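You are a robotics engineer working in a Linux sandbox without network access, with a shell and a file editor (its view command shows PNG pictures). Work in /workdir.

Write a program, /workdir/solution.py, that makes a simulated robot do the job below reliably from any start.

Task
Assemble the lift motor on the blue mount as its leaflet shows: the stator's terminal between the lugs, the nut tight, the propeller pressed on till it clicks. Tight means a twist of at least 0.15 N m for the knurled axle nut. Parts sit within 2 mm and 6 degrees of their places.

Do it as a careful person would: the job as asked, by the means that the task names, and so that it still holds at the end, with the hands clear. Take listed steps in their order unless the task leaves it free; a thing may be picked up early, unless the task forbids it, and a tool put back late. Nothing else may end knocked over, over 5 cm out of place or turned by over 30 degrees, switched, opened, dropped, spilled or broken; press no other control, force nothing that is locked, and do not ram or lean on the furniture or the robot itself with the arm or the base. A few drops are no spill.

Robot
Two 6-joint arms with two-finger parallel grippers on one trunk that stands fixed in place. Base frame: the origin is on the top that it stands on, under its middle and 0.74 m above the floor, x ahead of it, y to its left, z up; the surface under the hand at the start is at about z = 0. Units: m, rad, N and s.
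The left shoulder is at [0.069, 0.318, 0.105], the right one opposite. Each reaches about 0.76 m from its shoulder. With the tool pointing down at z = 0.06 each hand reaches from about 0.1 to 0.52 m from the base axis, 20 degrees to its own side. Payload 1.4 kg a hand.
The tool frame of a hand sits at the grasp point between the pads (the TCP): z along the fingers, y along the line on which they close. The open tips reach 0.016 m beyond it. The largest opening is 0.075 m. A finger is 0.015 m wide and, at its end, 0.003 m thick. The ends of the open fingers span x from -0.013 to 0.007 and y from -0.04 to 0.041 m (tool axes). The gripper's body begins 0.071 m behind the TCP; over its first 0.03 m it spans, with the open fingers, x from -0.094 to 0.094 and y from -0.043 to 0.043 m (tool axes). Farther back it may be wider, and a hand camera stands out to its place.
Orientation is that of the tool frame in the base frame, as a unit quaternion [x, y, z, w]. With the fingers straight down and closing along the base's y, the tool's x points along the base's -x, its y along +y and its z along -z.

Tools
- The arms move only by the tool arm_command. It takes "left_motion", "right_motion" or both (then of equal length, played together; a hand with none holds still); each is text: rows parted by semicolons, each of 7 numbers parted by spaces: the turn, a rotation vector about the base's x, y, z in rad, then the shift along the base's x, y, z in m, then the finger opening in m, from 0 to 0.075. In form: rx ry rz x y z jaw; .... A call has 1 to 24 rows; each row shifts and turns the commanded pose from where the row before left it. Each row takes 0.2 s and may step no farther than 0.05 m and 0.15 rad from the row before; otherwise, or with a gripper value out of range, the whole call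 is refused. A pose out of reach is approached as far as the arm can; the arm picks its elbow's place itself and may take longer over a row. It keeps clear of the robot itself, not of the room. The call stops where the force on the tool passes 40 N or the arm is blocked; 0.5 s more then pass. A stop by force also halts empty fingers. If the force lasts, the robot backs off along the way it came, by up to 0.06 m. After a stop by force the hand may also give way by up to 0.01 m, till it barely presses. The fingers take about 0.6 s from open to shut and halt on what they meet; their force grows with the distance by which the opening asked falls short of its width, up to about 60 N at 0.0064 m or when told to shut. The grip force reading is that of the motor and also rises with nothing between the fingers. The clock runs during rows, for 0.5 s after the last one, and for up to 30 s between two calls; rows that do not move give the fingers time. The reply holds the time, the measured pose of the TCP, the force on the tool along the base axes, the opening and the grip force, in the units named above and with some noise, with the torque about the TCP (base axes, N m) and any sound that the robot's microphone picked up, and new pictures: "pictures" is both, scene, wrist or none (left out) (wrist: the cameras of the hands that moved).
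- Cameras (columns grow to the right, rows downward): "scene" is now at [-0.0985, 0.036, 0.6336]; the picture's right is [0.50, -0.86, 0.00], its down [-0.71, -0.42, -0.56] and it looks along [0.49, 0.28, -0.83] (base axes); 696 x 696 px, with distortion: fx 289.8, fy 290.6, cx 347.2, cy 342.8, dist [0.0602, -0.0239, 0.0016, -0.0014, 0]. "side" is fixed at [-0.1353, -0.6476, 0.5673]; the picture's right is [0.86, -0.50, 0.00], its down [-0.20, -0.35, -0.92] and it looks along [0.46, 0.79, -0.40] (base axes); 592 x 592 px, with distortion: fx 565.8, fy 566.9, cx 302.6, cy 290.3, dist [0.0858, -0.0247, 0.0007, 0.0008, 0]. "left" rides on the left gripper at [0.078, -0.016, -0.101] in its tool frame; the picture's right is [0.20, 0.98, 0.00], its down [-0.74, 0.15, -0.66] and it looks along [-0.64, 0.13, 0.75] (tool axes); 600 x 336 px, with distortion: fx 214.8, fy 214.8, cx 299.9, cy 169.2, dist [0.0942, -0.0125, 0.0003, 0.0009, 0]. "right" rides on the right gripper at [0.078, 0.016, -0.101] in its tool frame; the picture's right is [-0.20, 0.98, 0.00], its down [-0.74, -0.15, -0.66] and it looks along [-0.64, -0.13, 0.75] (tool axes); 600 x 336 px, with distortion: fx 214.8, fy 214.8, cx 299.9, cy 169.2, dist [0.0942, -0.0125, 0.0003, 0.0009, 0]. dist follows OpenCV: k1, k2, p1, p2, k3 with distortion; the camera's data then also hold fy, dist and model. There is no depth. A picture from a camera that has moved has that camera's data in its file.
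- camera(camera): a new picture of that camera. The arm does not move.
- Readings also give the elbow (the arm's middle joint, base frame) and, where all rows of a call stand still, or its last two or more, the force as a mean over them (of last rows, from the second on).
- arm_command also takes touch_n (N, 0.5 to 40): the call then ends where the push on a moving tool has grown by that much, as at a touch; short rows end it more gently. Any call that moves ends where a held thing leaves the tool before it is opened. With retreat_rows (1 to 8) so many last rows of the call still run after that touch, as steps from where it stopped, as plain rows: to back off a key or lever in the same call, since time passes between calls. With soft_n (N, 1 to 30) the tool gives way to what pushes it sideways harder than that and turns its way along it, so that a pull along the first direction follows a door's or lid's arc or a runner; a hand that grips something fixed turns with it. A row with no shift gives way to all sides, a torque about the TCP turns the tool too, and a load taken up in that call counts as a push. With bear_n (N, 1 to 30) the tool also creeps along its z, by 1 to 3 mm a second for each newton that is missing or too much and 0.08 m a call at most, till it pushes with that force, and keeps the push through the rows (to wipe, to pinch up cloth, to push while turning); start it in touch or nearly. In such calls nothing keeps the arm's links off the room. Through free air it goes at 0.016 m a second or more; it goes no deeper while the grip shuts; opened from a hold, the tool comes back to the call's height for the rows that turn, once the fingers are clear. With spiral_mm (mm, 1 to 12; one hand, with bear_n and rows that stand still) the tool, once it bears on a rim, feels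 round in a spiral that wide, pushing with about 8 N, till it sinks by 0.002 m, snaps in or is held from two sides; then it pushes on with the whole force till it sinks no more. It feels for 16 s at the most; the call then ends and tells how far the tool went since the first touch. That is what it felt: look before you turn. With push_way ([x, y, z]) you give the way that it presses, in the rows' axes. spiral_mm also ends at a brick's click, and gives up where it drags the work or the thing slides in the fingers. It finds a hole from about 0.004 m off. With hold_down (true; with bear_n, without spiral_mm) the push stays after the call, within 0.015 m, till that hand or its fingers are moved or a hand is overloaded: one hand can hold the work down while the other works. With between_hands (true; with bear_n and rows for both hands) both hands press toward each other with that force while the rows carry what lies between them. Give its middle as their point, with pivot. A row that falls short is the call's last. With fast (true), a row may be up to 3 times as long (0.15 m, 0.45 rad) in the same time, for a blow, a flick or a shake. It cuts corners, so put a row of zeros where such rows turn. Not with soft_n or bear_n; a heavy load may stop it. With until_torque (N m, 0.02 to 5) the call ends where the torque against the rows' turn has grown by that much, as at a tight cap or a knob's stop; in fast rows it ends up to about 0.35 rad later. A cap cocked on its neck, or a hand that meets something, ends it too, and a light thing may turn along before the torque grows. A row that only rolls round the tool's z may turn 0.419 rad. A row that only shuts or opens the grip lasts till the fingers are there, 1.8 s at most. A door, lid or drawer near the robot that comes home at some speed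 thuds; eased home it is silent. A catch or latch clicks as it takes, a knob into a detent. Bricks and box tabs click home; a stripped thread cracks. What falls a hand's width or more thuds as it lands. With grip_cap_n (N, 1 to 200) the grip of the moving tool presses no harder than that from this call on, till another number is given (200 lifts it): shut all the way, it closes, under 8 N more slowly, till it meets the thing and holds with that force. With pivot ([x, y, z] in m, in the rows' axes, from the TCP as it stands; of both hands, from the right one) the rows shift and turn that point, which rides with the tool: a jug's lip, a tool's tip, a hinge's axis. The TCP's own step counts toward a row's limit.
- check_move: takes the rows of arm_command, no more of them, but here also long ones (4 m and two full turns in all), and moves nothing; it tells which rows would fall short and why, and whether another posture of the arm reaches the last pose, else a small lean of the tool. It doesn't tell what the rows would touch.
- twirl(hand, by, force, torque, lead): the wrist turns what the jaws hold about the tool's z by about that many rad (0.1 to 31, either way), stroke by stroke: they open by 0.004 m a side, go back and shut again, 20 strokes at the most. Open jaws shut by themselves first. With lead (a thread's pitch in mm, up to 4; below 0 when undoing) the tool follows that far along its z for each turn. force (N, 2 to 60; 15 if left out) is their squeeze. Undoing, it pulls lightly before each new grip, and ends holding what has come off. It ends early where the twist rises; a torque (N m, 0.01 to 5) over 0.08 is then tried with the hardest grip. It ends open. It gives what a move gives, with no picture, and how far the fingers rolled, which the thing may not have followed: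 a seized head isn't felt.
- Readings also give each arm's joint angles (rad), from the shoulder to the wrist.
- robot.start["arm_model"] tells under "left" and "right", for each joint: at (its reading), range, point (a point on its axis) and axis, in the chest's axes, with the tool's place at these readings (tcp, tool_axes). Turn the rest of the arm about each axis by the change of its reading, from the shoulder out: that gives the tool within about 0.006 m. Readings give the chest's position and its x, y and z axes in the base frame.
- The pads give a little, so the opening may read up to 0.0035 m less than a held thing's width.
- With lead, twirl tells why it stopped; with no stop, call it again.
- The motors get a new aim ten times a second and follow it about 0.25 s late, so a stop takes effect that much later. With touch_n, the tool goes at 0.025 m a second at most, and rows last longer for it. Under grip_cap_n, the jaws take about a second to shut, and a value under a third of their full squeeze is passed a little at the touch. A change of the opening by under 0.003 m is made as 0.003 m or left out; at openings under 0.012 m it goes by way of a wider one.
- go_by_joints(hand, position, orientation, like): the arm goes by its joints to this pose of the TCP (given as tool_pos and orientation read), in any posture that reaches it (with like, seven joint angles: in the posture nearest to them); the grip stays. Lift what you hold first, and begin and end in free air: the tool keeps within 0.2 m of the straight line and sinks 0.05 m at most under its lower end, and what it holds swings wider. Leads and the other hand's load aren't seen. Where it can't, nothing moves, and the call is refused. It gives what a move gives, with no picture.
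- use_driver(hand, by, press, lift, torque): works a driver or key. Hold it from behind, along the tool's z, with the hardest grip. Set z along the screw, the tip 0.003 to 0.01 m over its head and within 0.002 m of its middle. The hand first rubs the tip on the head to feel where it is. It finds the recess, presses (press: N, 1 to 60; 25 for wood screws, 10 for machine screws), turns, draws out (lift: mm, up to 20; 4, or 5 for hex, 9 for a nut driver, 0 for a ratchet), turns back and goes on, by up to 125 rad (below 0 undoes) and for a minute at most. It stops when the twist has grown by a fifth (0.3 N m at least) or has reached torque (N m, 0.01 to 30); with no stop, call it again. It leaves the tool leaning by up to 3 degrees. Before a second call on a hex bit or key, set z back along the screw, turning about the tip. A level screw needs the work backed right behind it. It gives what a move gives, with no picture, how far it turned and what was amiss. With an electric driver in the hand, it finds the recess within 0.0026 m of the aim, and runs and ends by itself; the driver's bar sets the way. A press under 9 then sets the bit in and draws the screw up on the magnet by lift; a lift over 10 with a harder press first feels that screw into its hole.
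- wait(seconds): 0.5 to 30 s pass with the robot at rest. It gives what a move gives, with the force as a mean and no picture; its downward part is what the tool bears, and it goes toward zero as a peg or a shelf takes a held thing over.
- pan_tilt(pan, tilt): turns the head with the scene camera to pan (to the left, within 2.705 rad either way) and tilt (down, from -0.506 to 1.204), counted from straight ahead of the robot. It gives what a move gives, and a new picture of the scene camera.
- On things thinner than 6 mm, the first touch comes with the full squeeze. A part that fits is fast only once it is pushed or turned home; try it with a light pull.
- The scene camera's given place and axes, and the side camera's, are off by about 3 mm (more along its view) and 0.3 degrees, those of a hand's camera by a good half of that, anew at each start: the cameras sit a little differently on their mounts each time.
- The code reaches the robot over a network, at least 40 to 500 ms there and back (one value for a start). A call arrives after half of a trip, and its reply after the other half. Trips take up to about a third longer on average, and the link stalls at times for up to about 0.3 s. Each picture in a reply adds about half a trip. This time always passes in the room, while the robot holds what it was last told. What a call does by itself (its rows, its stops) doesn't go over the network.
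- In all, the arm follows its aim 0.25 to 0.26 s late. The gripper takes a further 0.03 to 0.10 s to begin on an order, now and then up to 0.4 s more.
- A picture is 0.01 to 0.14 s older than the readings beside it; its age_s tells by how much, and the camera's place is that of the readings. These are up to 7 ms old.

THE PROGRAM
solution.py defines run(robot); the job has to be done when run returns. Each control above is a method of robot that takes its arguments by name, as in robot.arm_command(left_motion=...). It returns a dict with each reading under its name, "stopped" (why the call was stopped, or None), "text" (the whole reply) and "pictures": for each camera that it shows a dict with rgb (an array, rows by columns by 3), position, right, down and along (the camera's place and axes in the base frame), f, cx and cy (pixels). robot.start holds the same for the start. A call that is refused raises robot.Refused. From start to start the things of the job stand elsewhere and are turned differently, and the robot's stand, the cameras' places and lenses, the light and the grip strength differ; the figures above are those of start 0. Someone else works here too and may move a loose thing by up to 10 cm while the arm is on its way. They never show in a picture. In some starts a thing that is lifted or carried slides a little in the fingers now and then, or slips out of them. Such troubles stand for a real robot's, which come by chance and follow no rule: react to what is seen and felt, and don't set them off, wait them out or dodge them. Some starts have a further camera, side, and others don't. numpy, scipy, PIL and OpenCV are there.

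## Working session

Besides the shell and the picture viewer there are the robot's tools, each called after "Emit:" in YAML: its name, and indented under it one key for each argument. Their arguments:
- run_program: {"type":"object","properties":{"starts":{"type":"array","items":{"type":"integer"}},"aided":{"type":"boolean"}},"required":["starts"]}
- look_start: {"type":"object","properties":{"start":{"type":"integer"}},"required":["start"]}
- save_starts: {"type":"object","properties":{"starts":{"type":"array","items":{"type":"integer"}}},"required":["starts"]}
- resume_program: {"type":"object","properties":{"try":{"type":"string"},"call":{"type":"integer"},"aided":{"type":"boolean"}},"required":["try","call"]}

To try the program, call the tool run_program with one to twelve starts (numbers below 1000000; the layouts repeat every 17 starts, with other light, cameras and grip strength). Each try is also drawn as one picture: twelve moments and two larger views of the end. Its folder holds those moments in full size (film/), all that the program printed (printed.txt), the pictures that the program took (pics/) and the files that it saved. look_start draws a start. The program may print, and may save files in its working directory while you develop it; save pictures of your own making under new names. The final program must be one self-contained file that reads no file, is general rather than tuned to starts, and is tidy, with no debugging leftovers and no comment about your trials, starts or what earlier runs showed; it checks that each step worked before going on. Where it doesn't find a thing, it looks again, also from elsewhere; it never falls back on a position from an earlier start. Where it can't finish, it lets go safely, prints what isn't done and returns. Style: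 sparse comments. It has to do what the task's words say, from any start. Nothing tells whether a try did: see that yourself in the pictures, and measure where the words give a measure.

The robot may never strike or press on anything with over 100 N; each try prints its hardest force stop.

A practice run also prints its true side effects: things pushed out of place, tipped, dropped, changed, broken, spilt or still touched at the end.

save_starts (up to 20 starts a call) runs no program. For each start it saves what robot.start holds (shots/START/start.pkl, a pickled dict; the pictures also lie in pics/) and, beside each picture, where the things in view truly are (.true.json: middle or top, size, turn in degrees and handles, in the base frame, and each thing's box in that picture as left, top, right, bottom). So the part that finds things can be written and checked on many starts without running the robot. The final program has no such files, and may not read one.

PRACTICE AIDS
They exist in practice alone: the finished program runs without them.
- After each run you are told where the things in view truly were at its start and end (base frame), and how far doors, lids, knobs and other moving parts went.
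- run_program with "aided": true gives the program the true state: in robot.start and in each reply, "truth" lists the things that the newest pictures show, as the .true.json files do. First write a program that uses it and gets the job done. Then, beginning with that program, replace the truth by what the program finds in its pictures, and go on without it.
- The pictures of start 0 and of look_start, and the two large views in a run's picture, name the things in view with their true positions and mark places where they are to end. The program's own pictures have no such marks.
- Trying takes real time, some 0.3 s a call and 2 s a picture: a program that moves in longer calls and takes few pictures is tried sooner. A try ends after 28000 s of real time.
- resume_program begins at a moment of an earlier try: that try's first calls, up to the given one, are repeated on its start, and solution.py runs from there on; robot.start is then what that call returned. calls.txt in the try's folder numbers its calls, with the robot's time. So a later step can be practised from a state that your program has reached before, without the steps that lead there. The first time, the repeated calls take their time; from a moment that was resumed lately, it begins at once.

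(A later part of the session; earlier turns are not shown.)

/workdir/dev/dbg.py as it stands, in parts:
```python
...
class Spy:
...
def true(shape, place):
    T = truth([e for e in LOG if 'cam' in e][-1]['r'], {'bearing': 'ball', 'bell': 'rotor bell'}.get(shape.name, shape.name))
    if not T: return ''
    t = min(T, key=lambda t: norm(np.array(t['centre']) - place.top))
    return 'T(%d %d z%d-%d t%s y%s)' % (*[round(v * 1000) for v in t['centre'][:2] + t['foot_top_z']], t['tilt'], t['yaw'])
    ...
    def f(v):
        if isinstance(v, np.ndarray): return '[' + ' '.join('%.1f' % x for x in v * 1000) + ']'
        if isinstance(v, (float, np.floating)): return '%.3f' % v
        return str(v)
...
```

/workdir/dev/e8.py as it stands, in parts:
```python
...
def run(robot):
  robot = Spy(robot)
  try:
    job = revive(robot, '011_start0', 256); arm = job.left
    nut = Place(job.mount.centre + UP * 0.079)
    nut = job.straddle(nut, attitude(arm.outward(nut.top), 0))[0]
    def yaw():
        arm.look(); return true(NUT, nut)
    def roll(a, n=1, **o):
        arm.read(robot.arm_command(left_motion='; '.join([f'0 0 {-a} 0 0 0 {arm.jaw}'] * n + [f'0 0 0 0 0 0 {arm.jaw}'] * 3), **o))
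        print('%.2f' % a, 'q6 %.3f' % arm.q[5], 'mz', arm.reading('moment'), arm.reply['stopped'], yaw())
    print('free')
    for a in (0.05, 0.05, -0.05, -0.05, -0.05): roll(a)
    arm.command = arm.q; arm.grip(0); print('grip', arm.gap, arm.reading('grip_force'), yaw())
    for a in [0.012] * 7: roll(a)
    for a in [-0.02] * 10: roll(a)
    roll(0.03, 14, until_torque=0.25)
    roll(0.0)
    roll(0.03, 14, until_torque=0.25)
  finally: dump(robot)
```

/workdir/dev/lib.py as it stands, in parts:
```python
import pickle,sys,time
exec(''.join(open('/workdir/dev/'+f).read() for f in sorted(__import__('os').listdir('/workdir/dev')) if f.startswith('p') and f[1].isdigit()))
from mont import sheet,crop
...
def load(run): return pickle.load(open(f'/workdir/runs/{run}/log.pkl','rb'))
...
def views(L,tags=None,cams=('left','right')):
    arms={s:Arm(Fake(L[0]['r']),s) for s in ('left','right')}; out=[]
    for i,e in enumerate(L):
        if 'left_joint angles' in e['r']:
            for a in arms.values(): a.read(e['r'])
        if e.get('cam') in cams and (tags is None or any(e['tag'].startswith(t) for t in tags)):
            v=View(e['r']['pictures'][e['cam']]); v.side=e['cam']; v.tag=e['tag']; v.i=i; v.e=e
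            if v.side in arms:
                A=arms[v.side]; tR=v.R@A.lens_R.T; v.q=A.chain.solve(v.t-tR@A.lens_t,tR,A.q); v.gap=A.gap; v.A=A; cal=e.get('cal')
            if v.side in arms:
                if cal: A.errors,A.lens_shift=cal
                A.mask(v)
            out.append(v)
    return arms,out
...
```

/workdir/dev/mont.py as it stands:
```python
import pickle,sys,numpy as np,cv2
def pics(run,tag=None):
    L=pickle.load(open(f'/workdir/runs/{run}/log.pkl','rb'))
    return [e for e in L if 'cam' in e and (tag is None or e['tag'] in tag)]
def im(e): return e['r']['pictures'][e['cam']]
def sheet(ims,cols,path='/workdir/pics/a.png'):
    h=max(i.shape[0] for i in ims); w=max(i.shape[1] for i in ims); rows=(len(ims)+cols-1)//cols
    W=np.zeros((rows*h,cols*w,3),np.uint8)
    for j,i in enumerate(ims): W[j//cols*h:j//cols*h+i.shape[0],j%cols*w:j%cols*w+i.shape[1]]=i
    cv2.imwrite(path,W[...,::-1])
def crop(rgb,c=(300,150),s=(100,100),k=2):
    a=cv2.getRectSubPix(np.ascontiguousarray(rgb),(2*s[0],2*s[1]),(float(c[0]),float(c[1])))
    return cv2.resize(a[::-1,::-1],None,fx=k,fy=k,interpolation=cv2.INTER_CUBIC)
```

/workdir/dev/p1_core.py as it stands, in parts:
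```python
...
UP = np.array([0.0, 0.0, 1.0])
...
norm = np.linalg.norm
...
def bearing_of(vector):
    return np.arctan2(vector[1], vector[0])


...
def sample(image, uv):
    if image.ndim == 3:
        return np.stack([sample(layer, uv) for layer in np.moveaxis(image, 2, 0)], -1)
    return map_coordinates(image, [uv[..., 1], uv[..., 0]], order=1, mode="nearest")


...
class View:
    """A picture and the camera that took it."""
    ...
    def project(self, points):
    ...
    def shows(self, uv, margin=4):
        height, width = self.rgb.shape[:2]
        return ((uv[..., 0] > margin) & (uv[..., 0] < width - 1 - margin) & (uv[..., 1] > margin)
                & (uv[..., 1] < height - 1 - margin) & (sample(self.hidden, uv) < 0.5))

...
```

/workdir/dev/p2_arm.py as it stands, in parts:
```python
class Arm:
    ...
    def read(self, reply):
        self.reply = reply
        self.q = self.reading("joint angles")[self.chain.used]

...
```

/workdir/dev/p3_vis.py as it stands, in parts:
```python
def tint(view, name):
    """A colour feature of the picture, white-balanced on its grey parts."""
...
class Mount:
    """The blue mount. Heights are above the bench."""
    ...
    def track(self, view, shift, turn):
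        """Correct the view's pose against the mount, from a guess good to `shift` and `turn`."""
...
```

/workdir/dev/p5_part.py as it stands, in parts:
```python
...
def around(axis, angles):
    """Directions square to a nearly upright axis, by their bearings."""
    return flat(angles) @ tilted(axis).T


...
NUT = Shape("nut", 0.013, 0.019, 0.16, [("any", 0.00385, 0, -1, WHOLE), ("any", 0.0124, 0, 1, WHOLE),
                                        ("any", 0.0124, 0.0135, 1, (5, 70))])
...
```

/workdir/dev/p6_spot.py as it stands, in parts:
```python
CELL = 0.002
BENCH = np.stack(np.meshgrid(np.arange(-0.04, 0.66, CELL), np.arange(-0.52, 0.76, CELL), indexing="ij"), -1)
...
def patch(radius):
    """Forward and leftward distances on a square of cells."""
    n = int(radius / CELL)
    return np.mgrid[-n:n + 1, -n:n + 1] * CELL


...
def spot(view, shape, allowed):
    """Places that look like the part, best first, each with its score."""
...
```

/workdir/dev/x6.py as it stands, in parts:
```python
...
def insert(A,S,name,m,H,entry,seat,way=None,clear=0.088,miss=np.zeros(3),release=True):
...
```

Emit:
run_program:
  starts: [1,4,5,7]
  aided: true

```text
start 1: the program ran to its end; ended at 130 s after 84 calls; force stops 0; side effects: none; picture: runs/016_start1/film.png
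truly, at the start (base frame, m): ball bearing middle [0.235, -0.082, 0.022], turned 69.0 degrees; ball bearing middle [0.292, -0.103, 0.022], turned 69.0 degrees; brass bearing spacer middle [0.216, -0.134, 0.023], turned 69.0 degrees; copper-wound stator middle [0.28, -0.181, 0.019], turned -111.0 degrees; rotor bell middle [0.434, -0.067, 0.014], turned -126.0 degrees; knurled axle nut middle [0.363, -0.202, 0.018], turned -50.0 degrees; spinner propeller middle [0.348, 0.217, 0.02], turned 49.0 degrees; red motor arm middle [0.374, -0.37, 0.039], turned 90.0 degrees; white motor arm middle [0.43, -0.37, 0.039], turned 90.0 degrees; white motor arm middle [0.318, -0.37, 0.039], turned 90.0 degrees; arm board middle [0.397, -0.37, 0.009], turned -90.0 degrees; top plate middle [0.512, -0.37, 0.023], turned 0.0 degrees; red motor arm middle [0.262, -0.37, 0.039], turned 90.0 degrees; motor parts board middle [0.304, -0.156, 0.012], turned -111.0 degrees; lift motor leaflet middle [0.612, 0.005, 0.133], turned -92.0 degrees; quadcopter hub plate middle [0.375, -0.67, 0.024], turned -90.0 degrees
truly, at the end (base frame, m): ball bearing middle [0.235, -0.082, 0.022], turned 69.0 degrees; ball bearing middle [0.292, -0.103, 0.022], turned 69.0 degrees; brass bearing spacer middle [0.216, -0.134, 0.023], turned 69.0 degrees; copper-wound stator middle [0.28, -0.181, 0.019], turned -111.0 degrees; rotor bell middle [0.434, -0.067, 0.014], turned -126.0 degrees; knurled axle nut middle [0.363, -0.202, 0.018], turned -50.0 degrees; spinner propeller middle [0.348, 0.217, 0.02], turned 49.0 degrees; motor parts board middle [0.304, -0.156, 0.012], turned -111.0 degrees; lift motor leaflet middle [0.612, 0.005, 0.133], turned -92.0 degrees; white motor arm middle [0.43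, -0.37, 0.039], turned 90.0 degrees; red motor arm middle [0.374, -0.37, 0.039], turned 90.0 degrees; white motor arm middle [0.318, -0.37, 0.039], turned 90.0 degrees; top plate middle [0.512, -0.37, 0.023], turned 0.0 degrees; arm board middle [0.397, -0.37, 0.009], turned -90.0 degrees; red motor arm middle [0.262, -0.37, 0.039], turned 90.0 degrees; red signal plug middle [-0.088, 0.311, 0.007], turned 0.0 degrees
calls 84 clock [130.0] []

start 4: the program ran to its end; ended at 165 s after 87 calls; force stops 0; side effects: none; picture: runs/016_start4/film.png
truly, at the start (base frame, m): ball bearing middle [0.259, -0.103, 0.022], turned 95.0 degrees; ball bearing middle [0.318, -0.097, 0.022], turned 95.0 degrees; brass bearing spacer middle [0.264, -0.158, 0.023], turned 95.0 degrees; copper-wound stator middle [0.359, -0.187, 0.019], turned 96.0 degrees; rotor bell middle [0.493, -0.141, 0.019], turned -3.0 degrees; knurled axle nut middle [0.42, -0.163, 0.018], turned 6.0 degrees; spinner propeller middle [0.427, 0.141, 0.02], turned -151.0 degrees; red motor arm middle [0.374, -0.37, 0.039], turned 90.0 degrees; white motor arm middle [0.43, -0.37, 0.039], turned 90.0 degrees; white motor arm middle [0.318, -0.37, 0.039], turned 90.0 degrees; arm board middle [0.397, -0.37, 0.009], turned -90.0 degrees; top plate middle [0.512, -0.37, 0.023], turned 0.0 degrees; red motor arm middle [0.262, -0.37, 0.039], turned 90.0 degrees; motor parts board middle [0.352, -0.139, 0.012], turned -85.0 degrees; lift motor leaflet middle [0.64, 0.038, 0.133], turned -90.0 degrees; quadcopter hub plate middle [0.375, -0.67, 0.024], turned -90.0 degrees
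truly, at the end (base frame, m): ball bearing middle [0.259, -0.103, 0.022], turned 95.0 degrees; ball bearing middle [0.318, -0.097, 0.022], turned 95.0 degrees; brass bearing spacer middle [0.264, -0.158, 0.023], turned 95.0 degrees; copper-wound stator middle [0.359, -0.187, 0.019], turned 96.0 degrees; rotor bell middle [0.493, -0.141, 0.019], turned -3.0 degrees; knurled axle nut middle [0.42, -0.163, 0.018], turned 6.0 degrees; spinner propeller middle [0.427, 0.141, 0.02], turned -151.0 degrees; motor parts board middle [0.352, -0.139, 0.012], turned -85.0 degrees; lift motor leaflet middle [0.64, 0.038, 0.133], turned -90.0 degrees; white motor arm middle [0.43, -0.37, 0.039], turned 90.0 degrees; top plate middle [0.512, -0.37, 0.023], turned 0.0 degrees; red motor arm middle [0.374, -0.37, 0.039], turned 90.0 degrees; arm board middle [0.397, -0.37, 0.009], turned -90.0 degrees; white motor arm middle [0.318, -0.37, 0.039], turned 90.0 degrees; red motor arm middle [0.262, -0.37, 0.039], turned 90.0 degrees; red signal plug middle [-0.088, 0.311, 0.007], turned 0.0 degrees
calls 87 clock [164.9] []

start 5: the program ran to its end; ended at 142 s after 86 calls; force stops 0; side effects: none; picture: runs/016_start5/film.png
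truly, at the start (base frame, m): ball bearing middle [0.13, 0.178, 0.022], turned 75.0 degrees; ball bearing middle [0.188, 0.163, 0.022], turned 75.0 degrees; brass bearing spacer middle [0.116, 0.125, 0.023], turned 75.0 degrees; copper-wound stator middle [0.174, 0.083, 0.019], turned 160.0 degrees; rotor bell middle [0.322, 0.175, 0.019], turned 40.0 degrees; knurled axle nut middle [0.301, 0.056, 0.018], turned -24.0 degrees; spinner propeller middle [0.269, 0.403, 0.02], turned -119.0 degrees; lift motor leaflet middle [0.527, 0.217, 0.133], turned -91.0 degrees; quadcopter leaflet middle [0.546, -0.42, 0.133], turned -90.0 degrees; top plate middle [0.412, -0.12, 0.023], turned 0.0 degrees; quadcopter hub plate middle [0.275, -0.42, 0.024], turned -90.0 degrees; white motor arm middle [0.33, -0.12, 0.039], turned 90.0 degrees; arm board middle [0.297, -0.12, 0.009], turned -90.0 degrees; red motor arm middle [0.274, -0.12, 0.039], turned 90.0 degrees; white motor arm middle [0.218, -0.12, 0.039], turned 90.0 degrees; motor parts board middle [0.205, 0.111, 0.012], turned -105.0 degrees
truly, at the end (base frame, m): ball bearing middle [0.13, 0.178, 0.022], turned 75.0 degrees; ball bearing middle [0.188, 0.163, 0.022], turned 75.0 degrees; brass bearing spacer middle [0.116, 0.125, 0.023], turned 75.0 degrees; copper-wound stator middle [0.174, 0.083, 0.019], turned 160.0 degrees; rotor bell middle [0.322, 0.175, 0.019], turned 40.0 degrees; knurled axle nut middle [0.301, 0.056, 0.018], turned -24.0 degrees; spinner propeller middle [0.269, 0.403, 0.02], turned -119.0 degrees; quadcopter hub plate middle [0.275, -0.42, 0.024], turned -90.0 degrees; motor parts board middle [0.205, 0.111, 0.012], turned -105.0 degrees; lift motor leaflet middle [0.527, 0.217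, 0.133], turned -91.0 degrees; quadcopter leaflet middle [0.546, -0.42, 0.133], turned -90.0 degrees; white motor arm middle [0.33, -0.12, 0.039], turned 90.0 degrees; arm board middle [0.297, -0.12, 0.009], turned -90.0 degrees; red motor arm middle [0.274, -0.12, 0.039], turned 90.0 degrees; flight controller middle [0.362, -0.665, 0.016], turned -90.0 degrees; white motor arm middle [0.218, -0.12, 0.039], turned 90.0 degrees
calls 86 clock [141.7] ["   ! 18 arm_command ['left hand out of reach, approached as far as the arm can: row 13 (ro"]

start 7: the program ran to its end; ended at 148 s after 87 calls; force stops 0; side effects: none; picture: runs/016_start7/film.png
truly, at the start (base frame, m): ball bearing middle [0.192, 0.167, 0.022], turned 85.0 degrees; ball bearing middle [0.252, 0.162, 0.022], turned 85.0 degrees; brass bearing spacer middle [0.188, 0.112, 0.023], turned 85.0 degrees; copper-wound stator middle [0.263, 0.084, 0.019], turned -95.0 degrees; rotor bell middle [0.324, 0.237, 0.018], turned 147.0 degrees; knurled axle nut middle [0.375, 0.052, 0.018], turned 105.0 degrees; spinner propeller middle [0.225, 0.443, 0.02], turned -6.0 degrees; lift motor leaflet middle [0.565, 0.244, 0.133], turned -98.0 degrees; quadcopter hub plate middle [0.325, -0.42, 0.024], turned -90.0 degrees; white motor arm middle [0.38, -0.12, 0.039], turned 90.0 degrees; arm board middle [0.347, -0.12, 0.009], turned -90.0 degrees; top plate middle [0.462, -0.12, 0.023], turned 0.0 degrees; red motor arm middle [0.324, -0.12, 0.039], turned 90.0 degrees; quadcopter leaflet middle [0.596, -0.42, 0.133], turned -90.0 degrees; white motor arm middle [0.268, -0.12, 0.039], turned 90.0 degrees; motor parts board middle [0.278, 0.115, 0.012], turned -95.0 degrees
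truly, at the end (base frame, m): ball bearing middle [0.192, 0.167, 0.022], turned 85.0 degrees; ball bearing middle [0.252, 0.162, 0.022], turned 85.0 degrees; brass bearing spacer middle [0.188, 0.112, 0.023], turned 85.0 degrees; copper-wound stator middle [0.263, 0.084, 0.019], turned -95.0 degrees; rotor bell middle [0.324, 0.237, 0.018], turned 147.0 degrees; knurled axle nut middle [0.375, 0.052, 0.018], turned 105.0 degrees; spinner propeller middle [0.225, 0.443, 0.02], turned -6.0 degrees; quadcopter hub plate middle [0.325, -0.42, 0.024], turned -90.0 degrees; motor parts board middle [0.278, 0.115, 0.012], turned -95.0 degrees; lift motor leaflet middle [0.565, 0.244, 0.133], turned -98.0 degrees; quadcopter leaflet middle [0.596, -0.42, 0.133], turned -90.0 degrees; arm board middle [0.347, -0.12, 0.009], turned -90.0 degrees; red motor arm middle [0.324, -0.12, 0.039], turned 90.0 degrees; white motor arm middle [0.268, -0.12, 0.039], turned 90.0 degrees; white motor arm middle [0.38, -0.12, 0.039], turned 90.0 degrees; red motor arm middle [0.212, -0.12, 0.039], turned 90.0 degrees
calls 87 clock [147.9] ["   ! 65 arm_command ['left hand out of reach, approached as far as the arm can: row 14 (ro"]
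```

```bash
cd /workdir; for s in 1 4 5 7; do echo S$s; grep -E "tri|near|MISHAP|cal|==" runs/016_start$s/notes.txt | cut -c1-130 | awk '/==/{printf "\n%s ", $3} /cal/{print} /MISHAP/{print} /tri/{ if (!n++%2) {} ; gsub(/[\[\]]/,""); printf "| a%s b%s X%s (%s) ", $7,$10,$13,$4; t=$16} /near/{gsub(/[\[\]]/,""); printf "| near %s %s  %s", $5,$8,t}'; echo; done
```

```text
S1

bearing 11 cal right [141, 139, 154, 142] [-19.6 -10.9 30.1 6.3 -26.2 -1.2 -0.5 0.5 2.9 3.9 0.3 -0.2] [2.9 0.9 1.2]
| a20.8 b20.7 X20.2 (0.750) | a20.8 b19.3 X18.4 (1.000) | near 19.1 18.9  z18-25
spacer | a22.3 b21.1 X21.5 (1.000) | a22.3 b21.9 X22.4 (0.846) | near 21.8 22.3  z18-28
stator | a24.2 b24.9 X24.8 (0.877) | a24.2 b24.4 X23.3 (0.896) | near 24.7 24.8  z8-30
nut | a25.9 b23.5 X22.9 (0.614) | a25.9 b24.4 X19.2 (0.514) | near 25.3 24.3  z8-27
bell | a20.9 b21.9 X24.5 (0.990) | a20.9 b21.1 X23.2 (0.990) | near 23.0 23.3  z0-28
S4

bearing 11 cal right [123, 133, 159, 107] [8.9 1.3 -5.5 -38.8 28.7 56.1 0.0 -0.5 0.7 -17.0 -0.2 -0.5] [1.2 0.7 -3.2]
| a22.4 b21.7 X19.2 (0.962) | a22.4 b22.0 X21.8 (1.000) | near 21.8 22.0  z18-25
spacer | a24.9 b25.6 X23.9 (0.846) | a24.9 b25.2 X23.2 (1.000) | near 26.9 27.7  z18-28
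stator | a27.6 b27.3 X28.2 (0.925) | a27.6 b27.8 X25.1 (0.896) | near 28.3 28.1  z8-30
nut | a24.9 b24.6 X23.4 (0.686) | a24.9 b27.3 X21.8 (0.471) | near 25.0 23.3  z8-27
bell | a26.0 b25.4 X29.5 (0.969) | a26.0 b26.1 X26.9 (0.989) | near 28.7 29.1  z-1-39
S5

bearing 11 cal left [155, 149, 113, 113] [11.4 -28.0 7.3 -16.9 26.3 31.9 0.7 0.4 6.5 -4.7 -2.5 -0.1] [-0.8 0.3 1.7]
| a23.5 b23.2 X23.8 (1.000) | a23.5 b23.7 X22.2 (1.000) | near 24.0 24.3  z18-25
spacer | a26.4 b27.2 X30.2 (1.000) | a26.4 b28.0 X27.2 (0.769) | near 27.4 28.3  z18-28
stator | a34.2 b33.1 X33.7 (0.962) | a34.2 b34.1 X32.7 (0.906) | near 34.2 34.7  z8-30
nut | a33.6 b34.8 X31.5 (0.600) | a33.6 b34.2 X29.4 (0.829) | near 29.0 29.1  z8-27
bell | a31.2 b30.7 X33.6 (0.979) | a31.2 b32.0 X34.4 (1.000) | near 32.2 32.7  z-2-41
S7

bearing 15 cal left [115, 137, 65, 72] [1.4 -53.6 30.0 -47.0 -25.9 -60.9 1.7 0.4 1.3 -7.9 -1.8 -0.2] [-0.9 2.3 3.3]
| a24.1 b24.4 X23.1 (0.750) | a24.1 b24.6 X22.0 (0.692) | near 24.8 25.4  z18-25
spacer | a23.0 b22.1 X27.9 (0.923) | a23.0 b23.5 X27.7 (0.423) | near 25.8 26.4  z18-28
stator | a32.2 b32.8 X34.5 (0.858) | a32.2 b32.3 X32.6 (0.764) | near 34.3 34.6  z8-30
nut | a25.4 b26.6 X20.6 (0.186) | a25.4 b24.3 X1.3 (0.157) | near 21.6 18.6  z8-27
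bell | a30.2 b30.2 X33.4 (0.990) | a30.2 b28.6 X31.0 (0.958) | near 31.4 30.4  z-2-39
```

```bash
cd /workdir/dev; cat > /tmp/n2.py <<'E'
import sys,re; sys.path.insert(0,'/workdir/dev')
from lib import *
ims=[]
for s in (1,4,5,7):
    run=f'016_start{s}'; L=load(run); arms,V=views(L)
    txt=open(f'/workdir/runs/{run}/notes.txt').read(); seg=txt[txt.index('== nut'):txt.index('== bell')]
    print(seg if s==7 else '')
    m=re.search(r'(\d+) near \[(.*?)\] \[(.*?)\]',seg); n=int(m[1]); P=np.array(m[3].split(),float)/1e3
    vs=[v for v in V if v.i<=n][-5:]
    for v in (vs[0],vs[2],vs[3],vs[4]):
        ims.append(np.ascontiguousarray(crop(v.rgb,v.project(P-UP*0.007),(40,36),4)))
sheet(ims,4)
E
python /tmp/n2.py
```

```text
== nut 0
61 inspect 0.461 0.186 [196.8 326.4 25.3] None T(375 52 z8-27 t0 y105.0)
64 tri 0.900 0.186 [196.7 326.2 25.4] [197.1 321.2 26.6] [198.9 322.4 20.6] T(375 52 z8-27 t0 y105.0)
   ! 65 arm_command ['left hand out of reach, approached as far as the arm can: row 14 (row 14: joint 6 at its end (1 is at the shoulder); short by 0.005 m and 0.122 rad)']
66 tri -0.900 0.157 [196.7 326.2 25.4] [207.1 327.4 24.3] [200.8 317.7 1.3] T(375 52 z8-27 t0 y105.0)
66 plan left 0.418 0.030 1.000 0.000
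72 near [202.1 319.7 21.6] [204.0 318.2 18.6]
73 
```

View /workdir/pics/a.png

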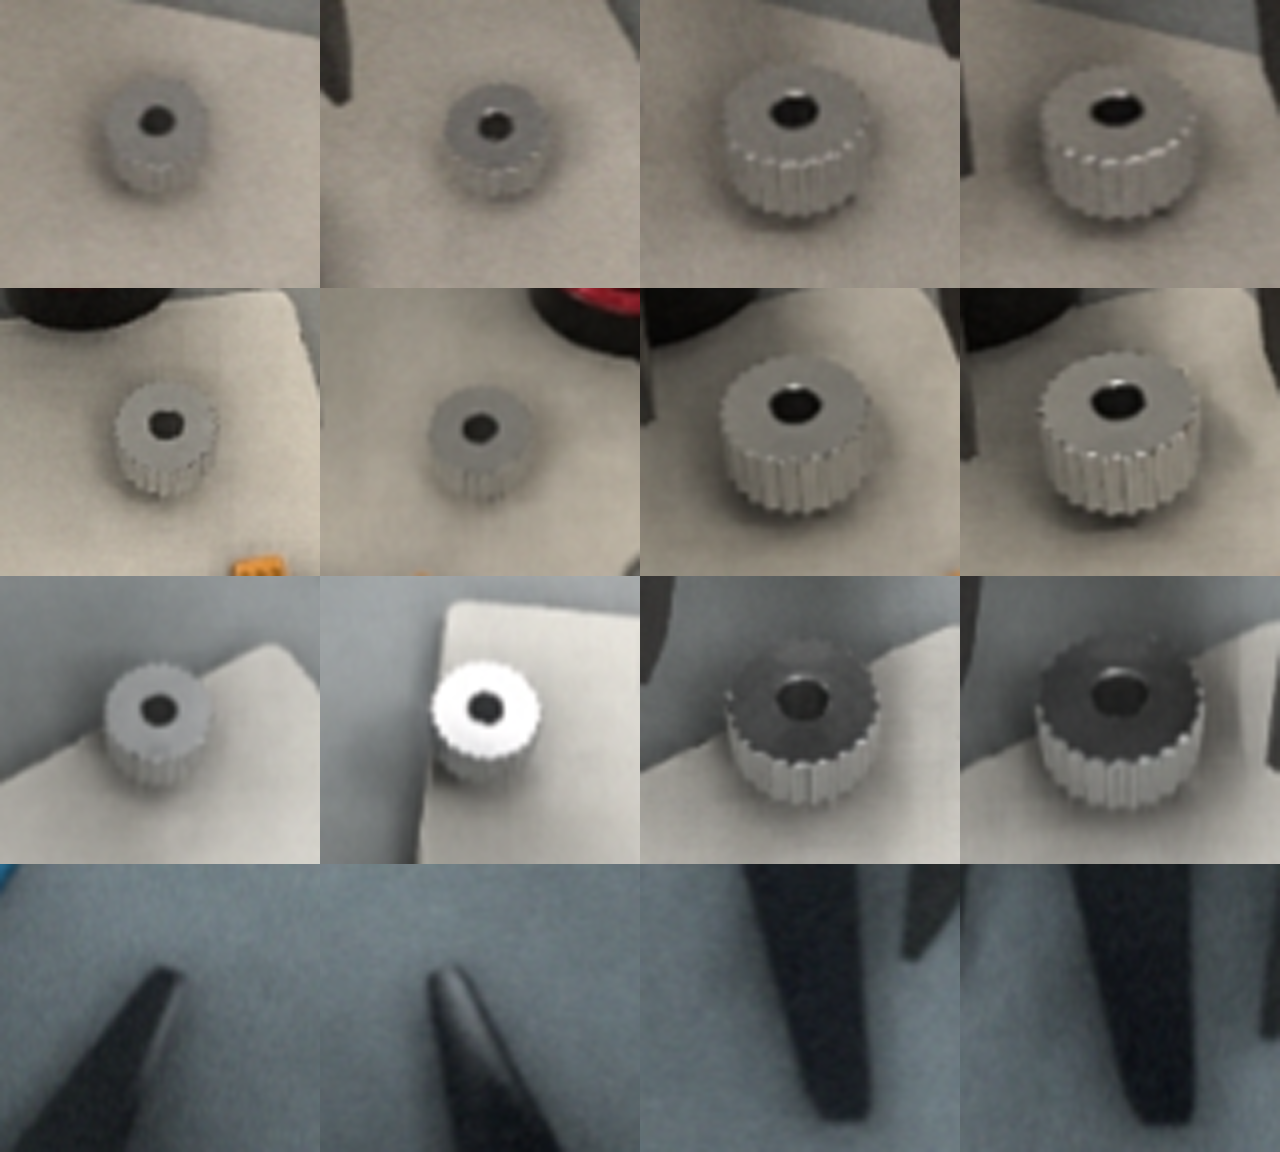

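```bash
cd /workdir
ls shots | tr '\n' ' '; ls shots/0 shots/0/pics; python - <<'E'
import json; print(json.load(open('/workdir/shots/0/pics/000_scene.true.json'))[:2] if isinstance(json.load(open('/workdir/shots/0/pics/000_scene.true.json')),list) else str(json.load(open('/workdir/shots/0/pics/000_scene.true.json')))[:600])
E
```

```text
0 1 10 11 12 13 14 15 16 2 3 4 5 6 7 8 9 shots/0:
pics
start.pkl

shots/0/pics:
000_left.json
000_left.png
000_left.true.json
000_right.json
000_right.png
000_right.true.json
000_scene.json
000_scene.png
000_scene.true.json
000_side.json
000_side.png
000_side.true.json
{'time_s': 0.0, 'things': [{'name': 'ball bearing', 'centre': [0.211, 0.18, 0.022], 'size': [0.022, 0.022, 0.007], 'yaw': 98.0, 'tilt': 0, 'foot_top_z': [0.018, 0.025], 'box': [357, 365, 366, 375]}, {'name': 'ball bearing', 'centre': [0.27, 0.188, 0.022], 'size': [0.022, 0.022, 0.007], 'yaw': 98.0, 'tilt': 0, 'foot_top_z': [0.018, 0.025], 'box': [366, 346, 375, 354]}, {'name': 'brass bearing spacer', 'centre': [0.218, 0.126, 0.023], 'size': [0.014, 0.014, 0.01], 'yaw': 98.0, 'tilt': 0, 'foot_top_z': [0.018, 0.028], 'box': [380, 374, 386, 381]}, {'name': 'copper-wound stator', 'centre': [0.3, 0
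```

```bash
cd /workdir/dev; cat > /tmp/n3.py <<'E'
import sys,re,json,glob; sys.path.insert(0,'/workdir/dev')
from lib import *
import lib
bases=np.array([[.069,.318],[.069,-.318]]); reach=np.min([norm(BENCH-b,axis=-1) for b in bases],0)
allowed=(reach>0.08)&(reach<0.56)&(BENCH[...,0]>0.03)
def pit(view,r0,r1,h=0.026):
    uv=view.project(np.dstack([BENCH,np.full(BENCH.shape[:2],h)])); shown=view.shows(uv)
    tint(view,'light'); level=cv2.remap(view.cache['rgb'],uv.astype(np.float32),None,cv2.INTER_LINEAR).mean(2)
    logs=np.log(level+0.15); rr=np.hypot(*patch(0.011)); k=((rr>r0)&(rr<r1)).astype(np.uint8)
    return (cv2.erode(logs,k)-logs)*shown
def report(tag,v,T,near=None):
    c=spot(v,NUT,allowed if near is None else near); P=cv2.dilate(pit(v,0.0065,0.0085),np.ones((3,3)))
    def pv(p): i,j=np.round((p[:2]-BENCH[0,0])/CELL).astype(int); return P[i,j]
    print(tag,' '.join('%s%.2f/%.2f'%('*' if norm(p.top[:2]-T[:2])<0.016 else '',s,pv(p.top)) for s,p in c))
for s in range(17):
    st=pickle.load(open(f'/workdir/shots/{s}/start.pkl','rb')); T=[t for t in json.load(open(f'/workdir/shots/{s}/pics/000_scene.true.json'))['things'] if 'nut' in t['name']]
    report(s,View(st['pictures']['scene']),np.array(T[0]['centre']) if T else np.zeros(3))
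for run in ['016_start1','016_start4','016_start5','016_start7','015_start1','015_start2','014_start0']:
    L=load(run); arms,V=views(L,cams=('left','right','scene'))
    T=np.array([t for t in L[0]['r']['truth'] if 'nut' in t['name']][0]['centre'])
    for v in V:
        if v.tag.startswith('nut') and ('inspect' in v.tag or v.side=='scene') or run=='016_start7' and 'inspect' in v.tag: report(run+' '+v.side,v,T)
E
python /tmp/n3.py
```

```text
0 *0.65/0.77 0.45/0.42 0.43/0.16
1 *0.73/1.35 0.51/0.08 0.45/0.56 0.43/0.07
2 *0.71/1.21 0.54/0.45 0.47/0.14 0.44/-0.00
3 *0.74/1.95 0.49/0.50 0.44/0.34 0.43/0.17
4 *0.82/1.58 0.53/0.15 0.50/0.81 0.47/0.30
5 *0.75/1.01 0.46/0.24 0.43/-0.00 0.43/0.08
6 *0.63/0.79 0.45/0.71 0.43/0.28 0.42/0.17
7 *0.72/1.23 0.47/0.35 0.46/0.14 0.44/0.12
8 *0.61/0.72 0.44/0.29 0.43/0.13 0.41/0.06
9 *0.75/1.34 0.49/0.25 0.47/0.19 0.44/0.07
10 *0.69/0.91 0.48/0.20 0.48/0.74 0.40/0.30
11 *0.63/0.94 0.44/0.65 0.42/0.34 0.41/0.05
12 *0.78/1.37 0.46/0.12 0.46/0.85 0.43/0.18
13 *0.70/0.93 0.49/0.64 0.48/0.42 0.47/0.05
14 *0.80/1.27 0.48/0.33 0.42/0.06 0.42/0.18
15 *0.72/1.45 0.49/0.51 0.49/0.44 0.48/0.26
16 *0.75/1.26 0.53/1.07 0.45/0.04 0.41/0.49
016_start1 scene 0.52/0.72 0.52/0.09 0.51/0.92 0.45/0.08
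016_start1 scene *0.80/1.66 0.54/0.12 0.45/0.10 0.44/0.06
016_start1 right *0.74/1.02 0.42/0.69
016_start4 scene *0.79/1.62 0.52/0.13 0.46/0.03 0.46/0.51
016_start4 scene *0.80/1.67 0.56/0.22 0.53/0.55 0.46/0.03
016_start4 right *0.80/1.04
016_start5 scene 0.55/0.44 0.44/0.38 0.41/0.02 0.41/0.06
016_start5 scene *0.76/1.03 0.48/0.12 0.44/0.03 0.43/0.37
016_start5 left *0.69/0.94 0.45/0.27
016_start7 left 
016_start7 left 
016_start7 left 0.43/0.78 0.40/-0.02
016_start7 left *0.48/0.92
016_start7 left 
016_start7 left 
016_start7 left *0.60/0.93
016_start7 scene 0.51/0.40 0.43/0.11 *0.42/0.23
016_start7 left 0.46/-0.04
016_start7 left *0.76/1.31
015_start1 scene 0.46/0.08 0.43/0.03 0.42/0.21 0.41/0.11
015_start1 scene *0.78/1.59 0.52/0.09 0.45/0.08 0.43/0.32
015_start1 right *0.74/0.98 0.41/0.69
015_start2 scene *0.73/1.30 0.46/0.06 0.44/0.36 0.41/0.05
015_start2 left *0.66/1.04 0.54/1.20 0.46/0.46 0.44/-0.00
014_start0 scene *0.60/0.77 0.55/0.54 0.43/0.05 0.43/0.03
014_start0 left *0.68/1.04
```

```bash
cd /workdir/dev; cat > /tmp/n4.py <<'E'
import sys,re; sys.path.insert(0,'/workdir/dev')
from lib import *
L=load('016_start7'); arms,V=views(L,cams=('scene',))
v=[v for v in V if v.tag.startswith('nut')][0]; T=np.array([.375,.052,.026])
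print(v.i,[ (round(float(s),2),p.top) for s,p in spot(v,NUT,np.ones(BENCH.shape[:2],bool))])
c=v.project(np.array([.28,.2,0]))
sheet([cv2.resize(cv2.getRectSubPix(v.rgb,(260,220),tuple(map(float,c))),None,fx=3,fy=3,interpolation=cv2.INTER_CUBIC)],1)
print((v.project(T)-c+[130,110])*3)
E
python /tmp/n4.py; sed -n '/== stator/,/== bell/p' ../runs/016_start7/notes.txt | cut -c1-140
```

```text
59 [(0.51, array([ 0.166, -0.358,  0.026])), (0.43, array([0.226, 0.556, 0.026])), (0.42, array([0.37 , 0.052, 0.026]))]
[598.573 300.686]
42 == stator 0
47 inspect 0.687 0.783 [267.7 85.1 31.9] [-996.5 83.7 -0.1] T(263 84 z8-30 t0 y-95.0)
50 tri 0.900 0.858 [267.5 85.2 32.2] [267.9 86.4 32.8] [266.7 86.3 34.5] T(263 84 z8-30 t0 y-95.0)
52 tri -0.900 0.764 [267.5 85.2 32.2] [267.3 85.3 32.3] [267.4 85.5 32.6] T(263 84 z8-30 t0 y-95.0)
52 plan left 0.211 0.030 0.195 -0.515
57 near [267.6 84.9 34.3] [267.8 84.9 34.6]
58 == nut 0
61 inspect 0.461 0.186 [196.8 326.4 25.3] None T(375 52 z8-27 t0 y105.0)
64 tri 0.900 0.186 [196.7 326.2 25.4] [197.1 321.2 26.6] [198.9 322.4 20.6] T(375 52 z8-27 t0 y105.0)
   ! 65 arm_command ['left hand out of reach, approached as far as the arm can: row 14 (row 14: joint 6 at its end (1 is at the shoulder); s
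66 tri -0.900 0.157 [196.7 326.2 25.4] [207.1 327.4 24.3] [200.8 317.7 1.3] T(375 52 z8-27 t0 y105.0)
66 plan left 0.418 0.030 1.000 0.000
72 near [202.1 319.7 21.6] [204.0 318.2 18.6]
73 == bell 0
```

View /workdir/pics/a.png

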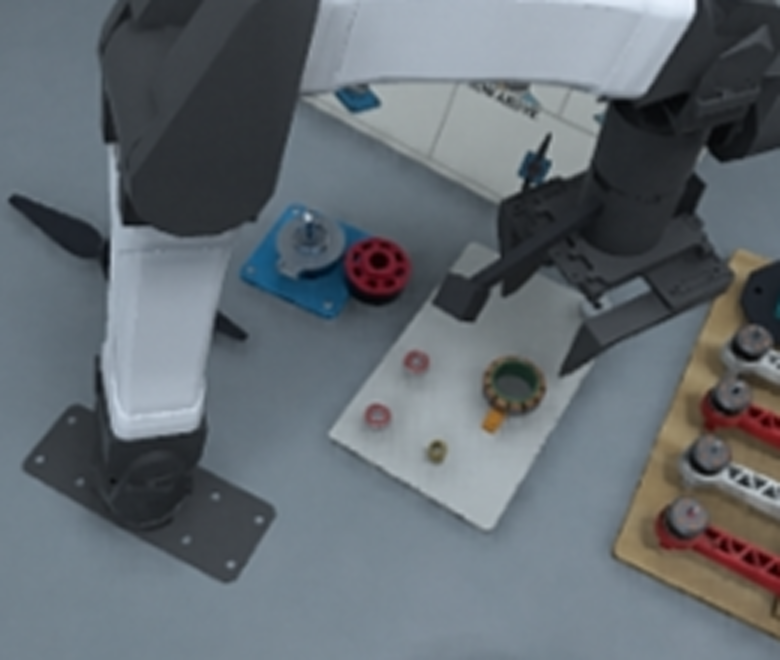

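```bash
cd /workdir/dev; cat > /tmp/n5.py <<'E'
import sys,re; sys.path.insert(0,'/workdir/dev')
from lib import *
def knurl(view, top, axis, teeth=24, r=0.0127):
    ray=(top-view.t); ray/=-ray[2]
    drops=np.arange(-0.014,0.0141,0.0005)
    a=np.radians(np.arange(-66,66.1,1.5))
    ring=around(axis,bearing_of(-ray)+a)[:,None]*r-axis*np.linspace(0.002,0.011,7)[:,None]
    uv=view.project(top+drops[:,None,None,None]*ray+ring)
    light=sample(tint(view,'light'),uv).mean(2)
    light=(light-uniform_filter1d(light,10,axis=1))*view.shows(uv).all(2)
    s=np.abs(light@np.exp(1j*teeth*a))/np.sqrt((light**2).sum(1)*len(a)+1e-9)
    return drops,s
out={}
for run in ['016_start1','016_start4','016_start5','015_start1','015_start2','014_start0','014_start1','011_start0']:
    L=load(run); arms,V=views(L); V={v.i:v for v in V}
    txt=open(f'/workdir/runs/{run}/notes.txt').read(); seg=txt[txt.index('== nut'):]; seg=re.split('== bell|== prop',seg)[0]
    items=[(int(m[1]),np.array(m[2].split(),float)/1e3,'tray') for m in re.finditer(r'(\d+) measure \S+ \[(.*?)\]',seg)]
    items+=[(int(m[1]),np.array(m[3].split(),float)/1e3,'tray') for m in re.finditer(r'(\d+) near \[(.*?)\] \[(.*?)\]',seg)]
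    res=[]
    for i,P,k in items:
        v=V[i]; 
        if not res: print(run,'teeth',[(n,round(knurl(v,P,UP,n)[1].max(),2)) for n in (18,20,22,24,26,28)])
        d,s=knurl(v,P,UP); res.append('%.1f>%.1f(%.2f)'%(P[2]*1e3,(P[2]-d[s.argmax()])*1e3,s.max()))
    print('   tray',' '.join(res)); res=[]; seen=set()
    for m in re.finditer(r'(\d+) axle (\S+) \[(.*?)\] None T\(\S+ \S+ z\d+-(\d+)',seg):
        i=int(m[1])
        if i in seen: continue
        seen.add(i)
        if len(seen)%3!=1: continue
        v=V[i]; M=Mount(*L[i]['mount']); M.track(v,0.004,0.015); P=M.centre+np.array(m[3].split(),float)/1e3
        d,s=knurl(v,P,UP); res.append('%s:%.1f>%.1f(%.2f)'%(m[4],P[2]*1e3,(P[2]-d[s.argmax()])*1e3,s.max()))
    print('   axle',' '.join(res))
E
python /tmp/n5.py
```

```text
016_start1 teeth [(18, np.float64(0.44)), (20, np.float64(0.41)), (22, np.float64(0.45)), (24, np.float64(0.43)), (26, np.float64(0.46)), (28, np.float64(0.46))]
   tray 24.3>19.3(0.43)
   axle 
016_start4 teeth [(18, np.float64(0.44)), (20, np.float64(0.35)), (22, np.float64(0.44)), (24, np.float64(0.45)), (26, np.float64(0.51)), (28, np.float64(0.51))]
   tray 23.3>24.3(0.45)
   axle 
016_start5 teeth [(18, np.float64(0.49)), (20, np.float64(0.55)), (22, np.float64(0.22)), (24, np.float64(0.46)), (26, np.float64(0.5)), (28, np.float64(0.43))]
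   tray 29.1>28.1(0.46)
   axle 
015_start1 teeth [(18, np.float64(0.4)), (20, np.float64(0.32)), (22, np.float64(0.47)), (24, np.float64(0.51)), (26, np.float64(0.52)), (28, np.float64(0.47))]
   tray 25.6>20.1(0.51) 25.4>18.9(0.41) 24.6>17.1(0.45) 25.5>17.5(0.43)
   axle 86:74.7>60.7(0.30) 86:86.1>80.6(0.34) 86:85.6>82.1(0.40) 85:85.0>80.0(0.28) 83:83.8>78.8(0.40) 83:82.7>74.7(0.30) 82:81.7>77.2(0.23) 80:80.8>76.8(0.26) 79:80.0>75.5(0.32) 79:79.9>73.9(0.34)
015_start2 teeth [(18, np.float64(0.22)), (20, np.float64(0.55)), (22, np.float64(0.49)), (24, np.float64(0.46)), (26, np.float64(0.56)), (28, np.float64(0.5))]
   tray 27.0>29.5(0.46) 27.1>30.6(0.56) 27.0>23.5(0.38)
   axle 86:86.0>86.0(0.47) 86:86.3>82.8(0.50) 84:84.7>81.2(0.32) 83:83.7>77.7(0.42) 82:82.9>78.4(0.41) 81:81.4>76.9(0.34) 79:80.2>88.7(0.38) 79:79.2>74.2(0.38)
014_start0 teeth [(18, np.float64(0.29)), (20, np.float64(0.49)), (22, np.float64(0.41)), (24, np.float64(0.58)), (26, np.float64(0.52)), (28, np.float64(0.47))]
   tray 25.3>28.3(0.58) 25.9>29.9(0.55) 25.4>20.4(0.44) 26.6>28.1(0.51)
   axle 86:86.0>89.0(0.39) 83:83.7>81.7(0.47) 80:80.6>81.6(0.44) 79:78.9>82.4(0.42)
014_start1 teeth [(18, np.float64(0.39)), (20, np.float64(0.3)), (22, np.float64(0.35)), (24, np.float64(0.37)), (26, np.float64(0.45)), (28, np.float64(0.44))]
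   tray 22.3>15.8(0.37) 24.9>18.9(0.47) 22.3>14.8(0.44) 23.2>15.7(0.49) 22.9>16.9(0.43) 23.5>14.5(0.41) 21.5>19.5(0.41) 18.4>17.4(0.36) 15.8>14.3(0.49) 17.2>16.2(0.45)
   axle 86:74.7>78.7(0.34) 86:86.8>85.8(0.48) 86:86.4>81.9(0.36) 86:78.5>73.5(0.33) 86:86.6>82.6(0.42) 86:86.5>83.0(0.43)
011_start0 teeth [(18, np.float64(0.2)), (20, np.float64(0.61)), (22, np.float64(0.57)), (24, np.float64(0.57)), (26, np.float64(0.58)), (28, np.float64(0.45))]
   tray 25.2>29.7(0.57) 26.4>29.9(0.58) 25.5>30.0(0.52) 25.2>19.7(0.48) 26.3>23.3(0.45)
   axle 86:86.0>91.0(0.43) 86:86.3>84.8(0.27) 83:83.1>82.6(0.42) 79:79.6>79.1(0.39) 79:79.2>76.2(0.31) 79:78.3>80.8(0.36) 79:78.8>90.3(0.30) 79:78.5>72.5(0.42) 79:78.7>67.7(0.33) 79:78.7>64.7(0.21) 79:78.7>89.2(0.39) 79:78.5>92.5(0.32) 79:78.9>76.4(0.24) 79:78.8>88.3(0.25) 79:78.8>89.8(0.37) 79:79.1>76.1(0.37) 79:79.1>79.6(0.39) 79:79.0>80.0(0.35) 79:78.9>64.9(0.27) 79:78.4>64.4(0.23) 79:78.8>70.8(0.31) 79:78.7>88.7(0.28) 79:78.9>89.4(0.27) 79:79.0>74.0(0.39) 79:78.5>79.5(0.52) 79:79.3>76.3(0.31) 79:78.8>75.3(0.38) 79:79.1>76.1(0.48) 79:78.9>75.9(0.42) 79:78.5>79.0(0.26) 79:78.9>76.9(0.33) 79:78.8>76.3(0.52) 79:79.0>71.5(0.30) 79:79.0>86.5(0.34) 79:79.0>74.0(0.30) 79:78.9>73.9(0.35) 79:78.6>76.1(0.34) 79:80.6>86.6(0.39) 79:78.7>65.2(0.26) 79:78.9>77.9(0.27) 79:78.6>64.6(0.32) 79:79.4>77.9(0.30) 79:78.7>73.2(0.38) 79:79.0>75.0(0.32) 79:79.0>73.5(0.32) 79:78.4>70.4(0.30) 79:78.9>77.4(0.40) 79:78.9>87.9(0.31) 79:78.9>75.4(0.42) 79:78.5>79.0(0.48) 79:79.9>86.9(0.40) 79:78.7>78.2(0.43) 79:79.0>75.0(0.33) 79:78.8>65.8(0.30) 79:79.0>84.5(0.33) 79:81.0>80.5(0.35) 79:78.7>79.2(0.38)
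```

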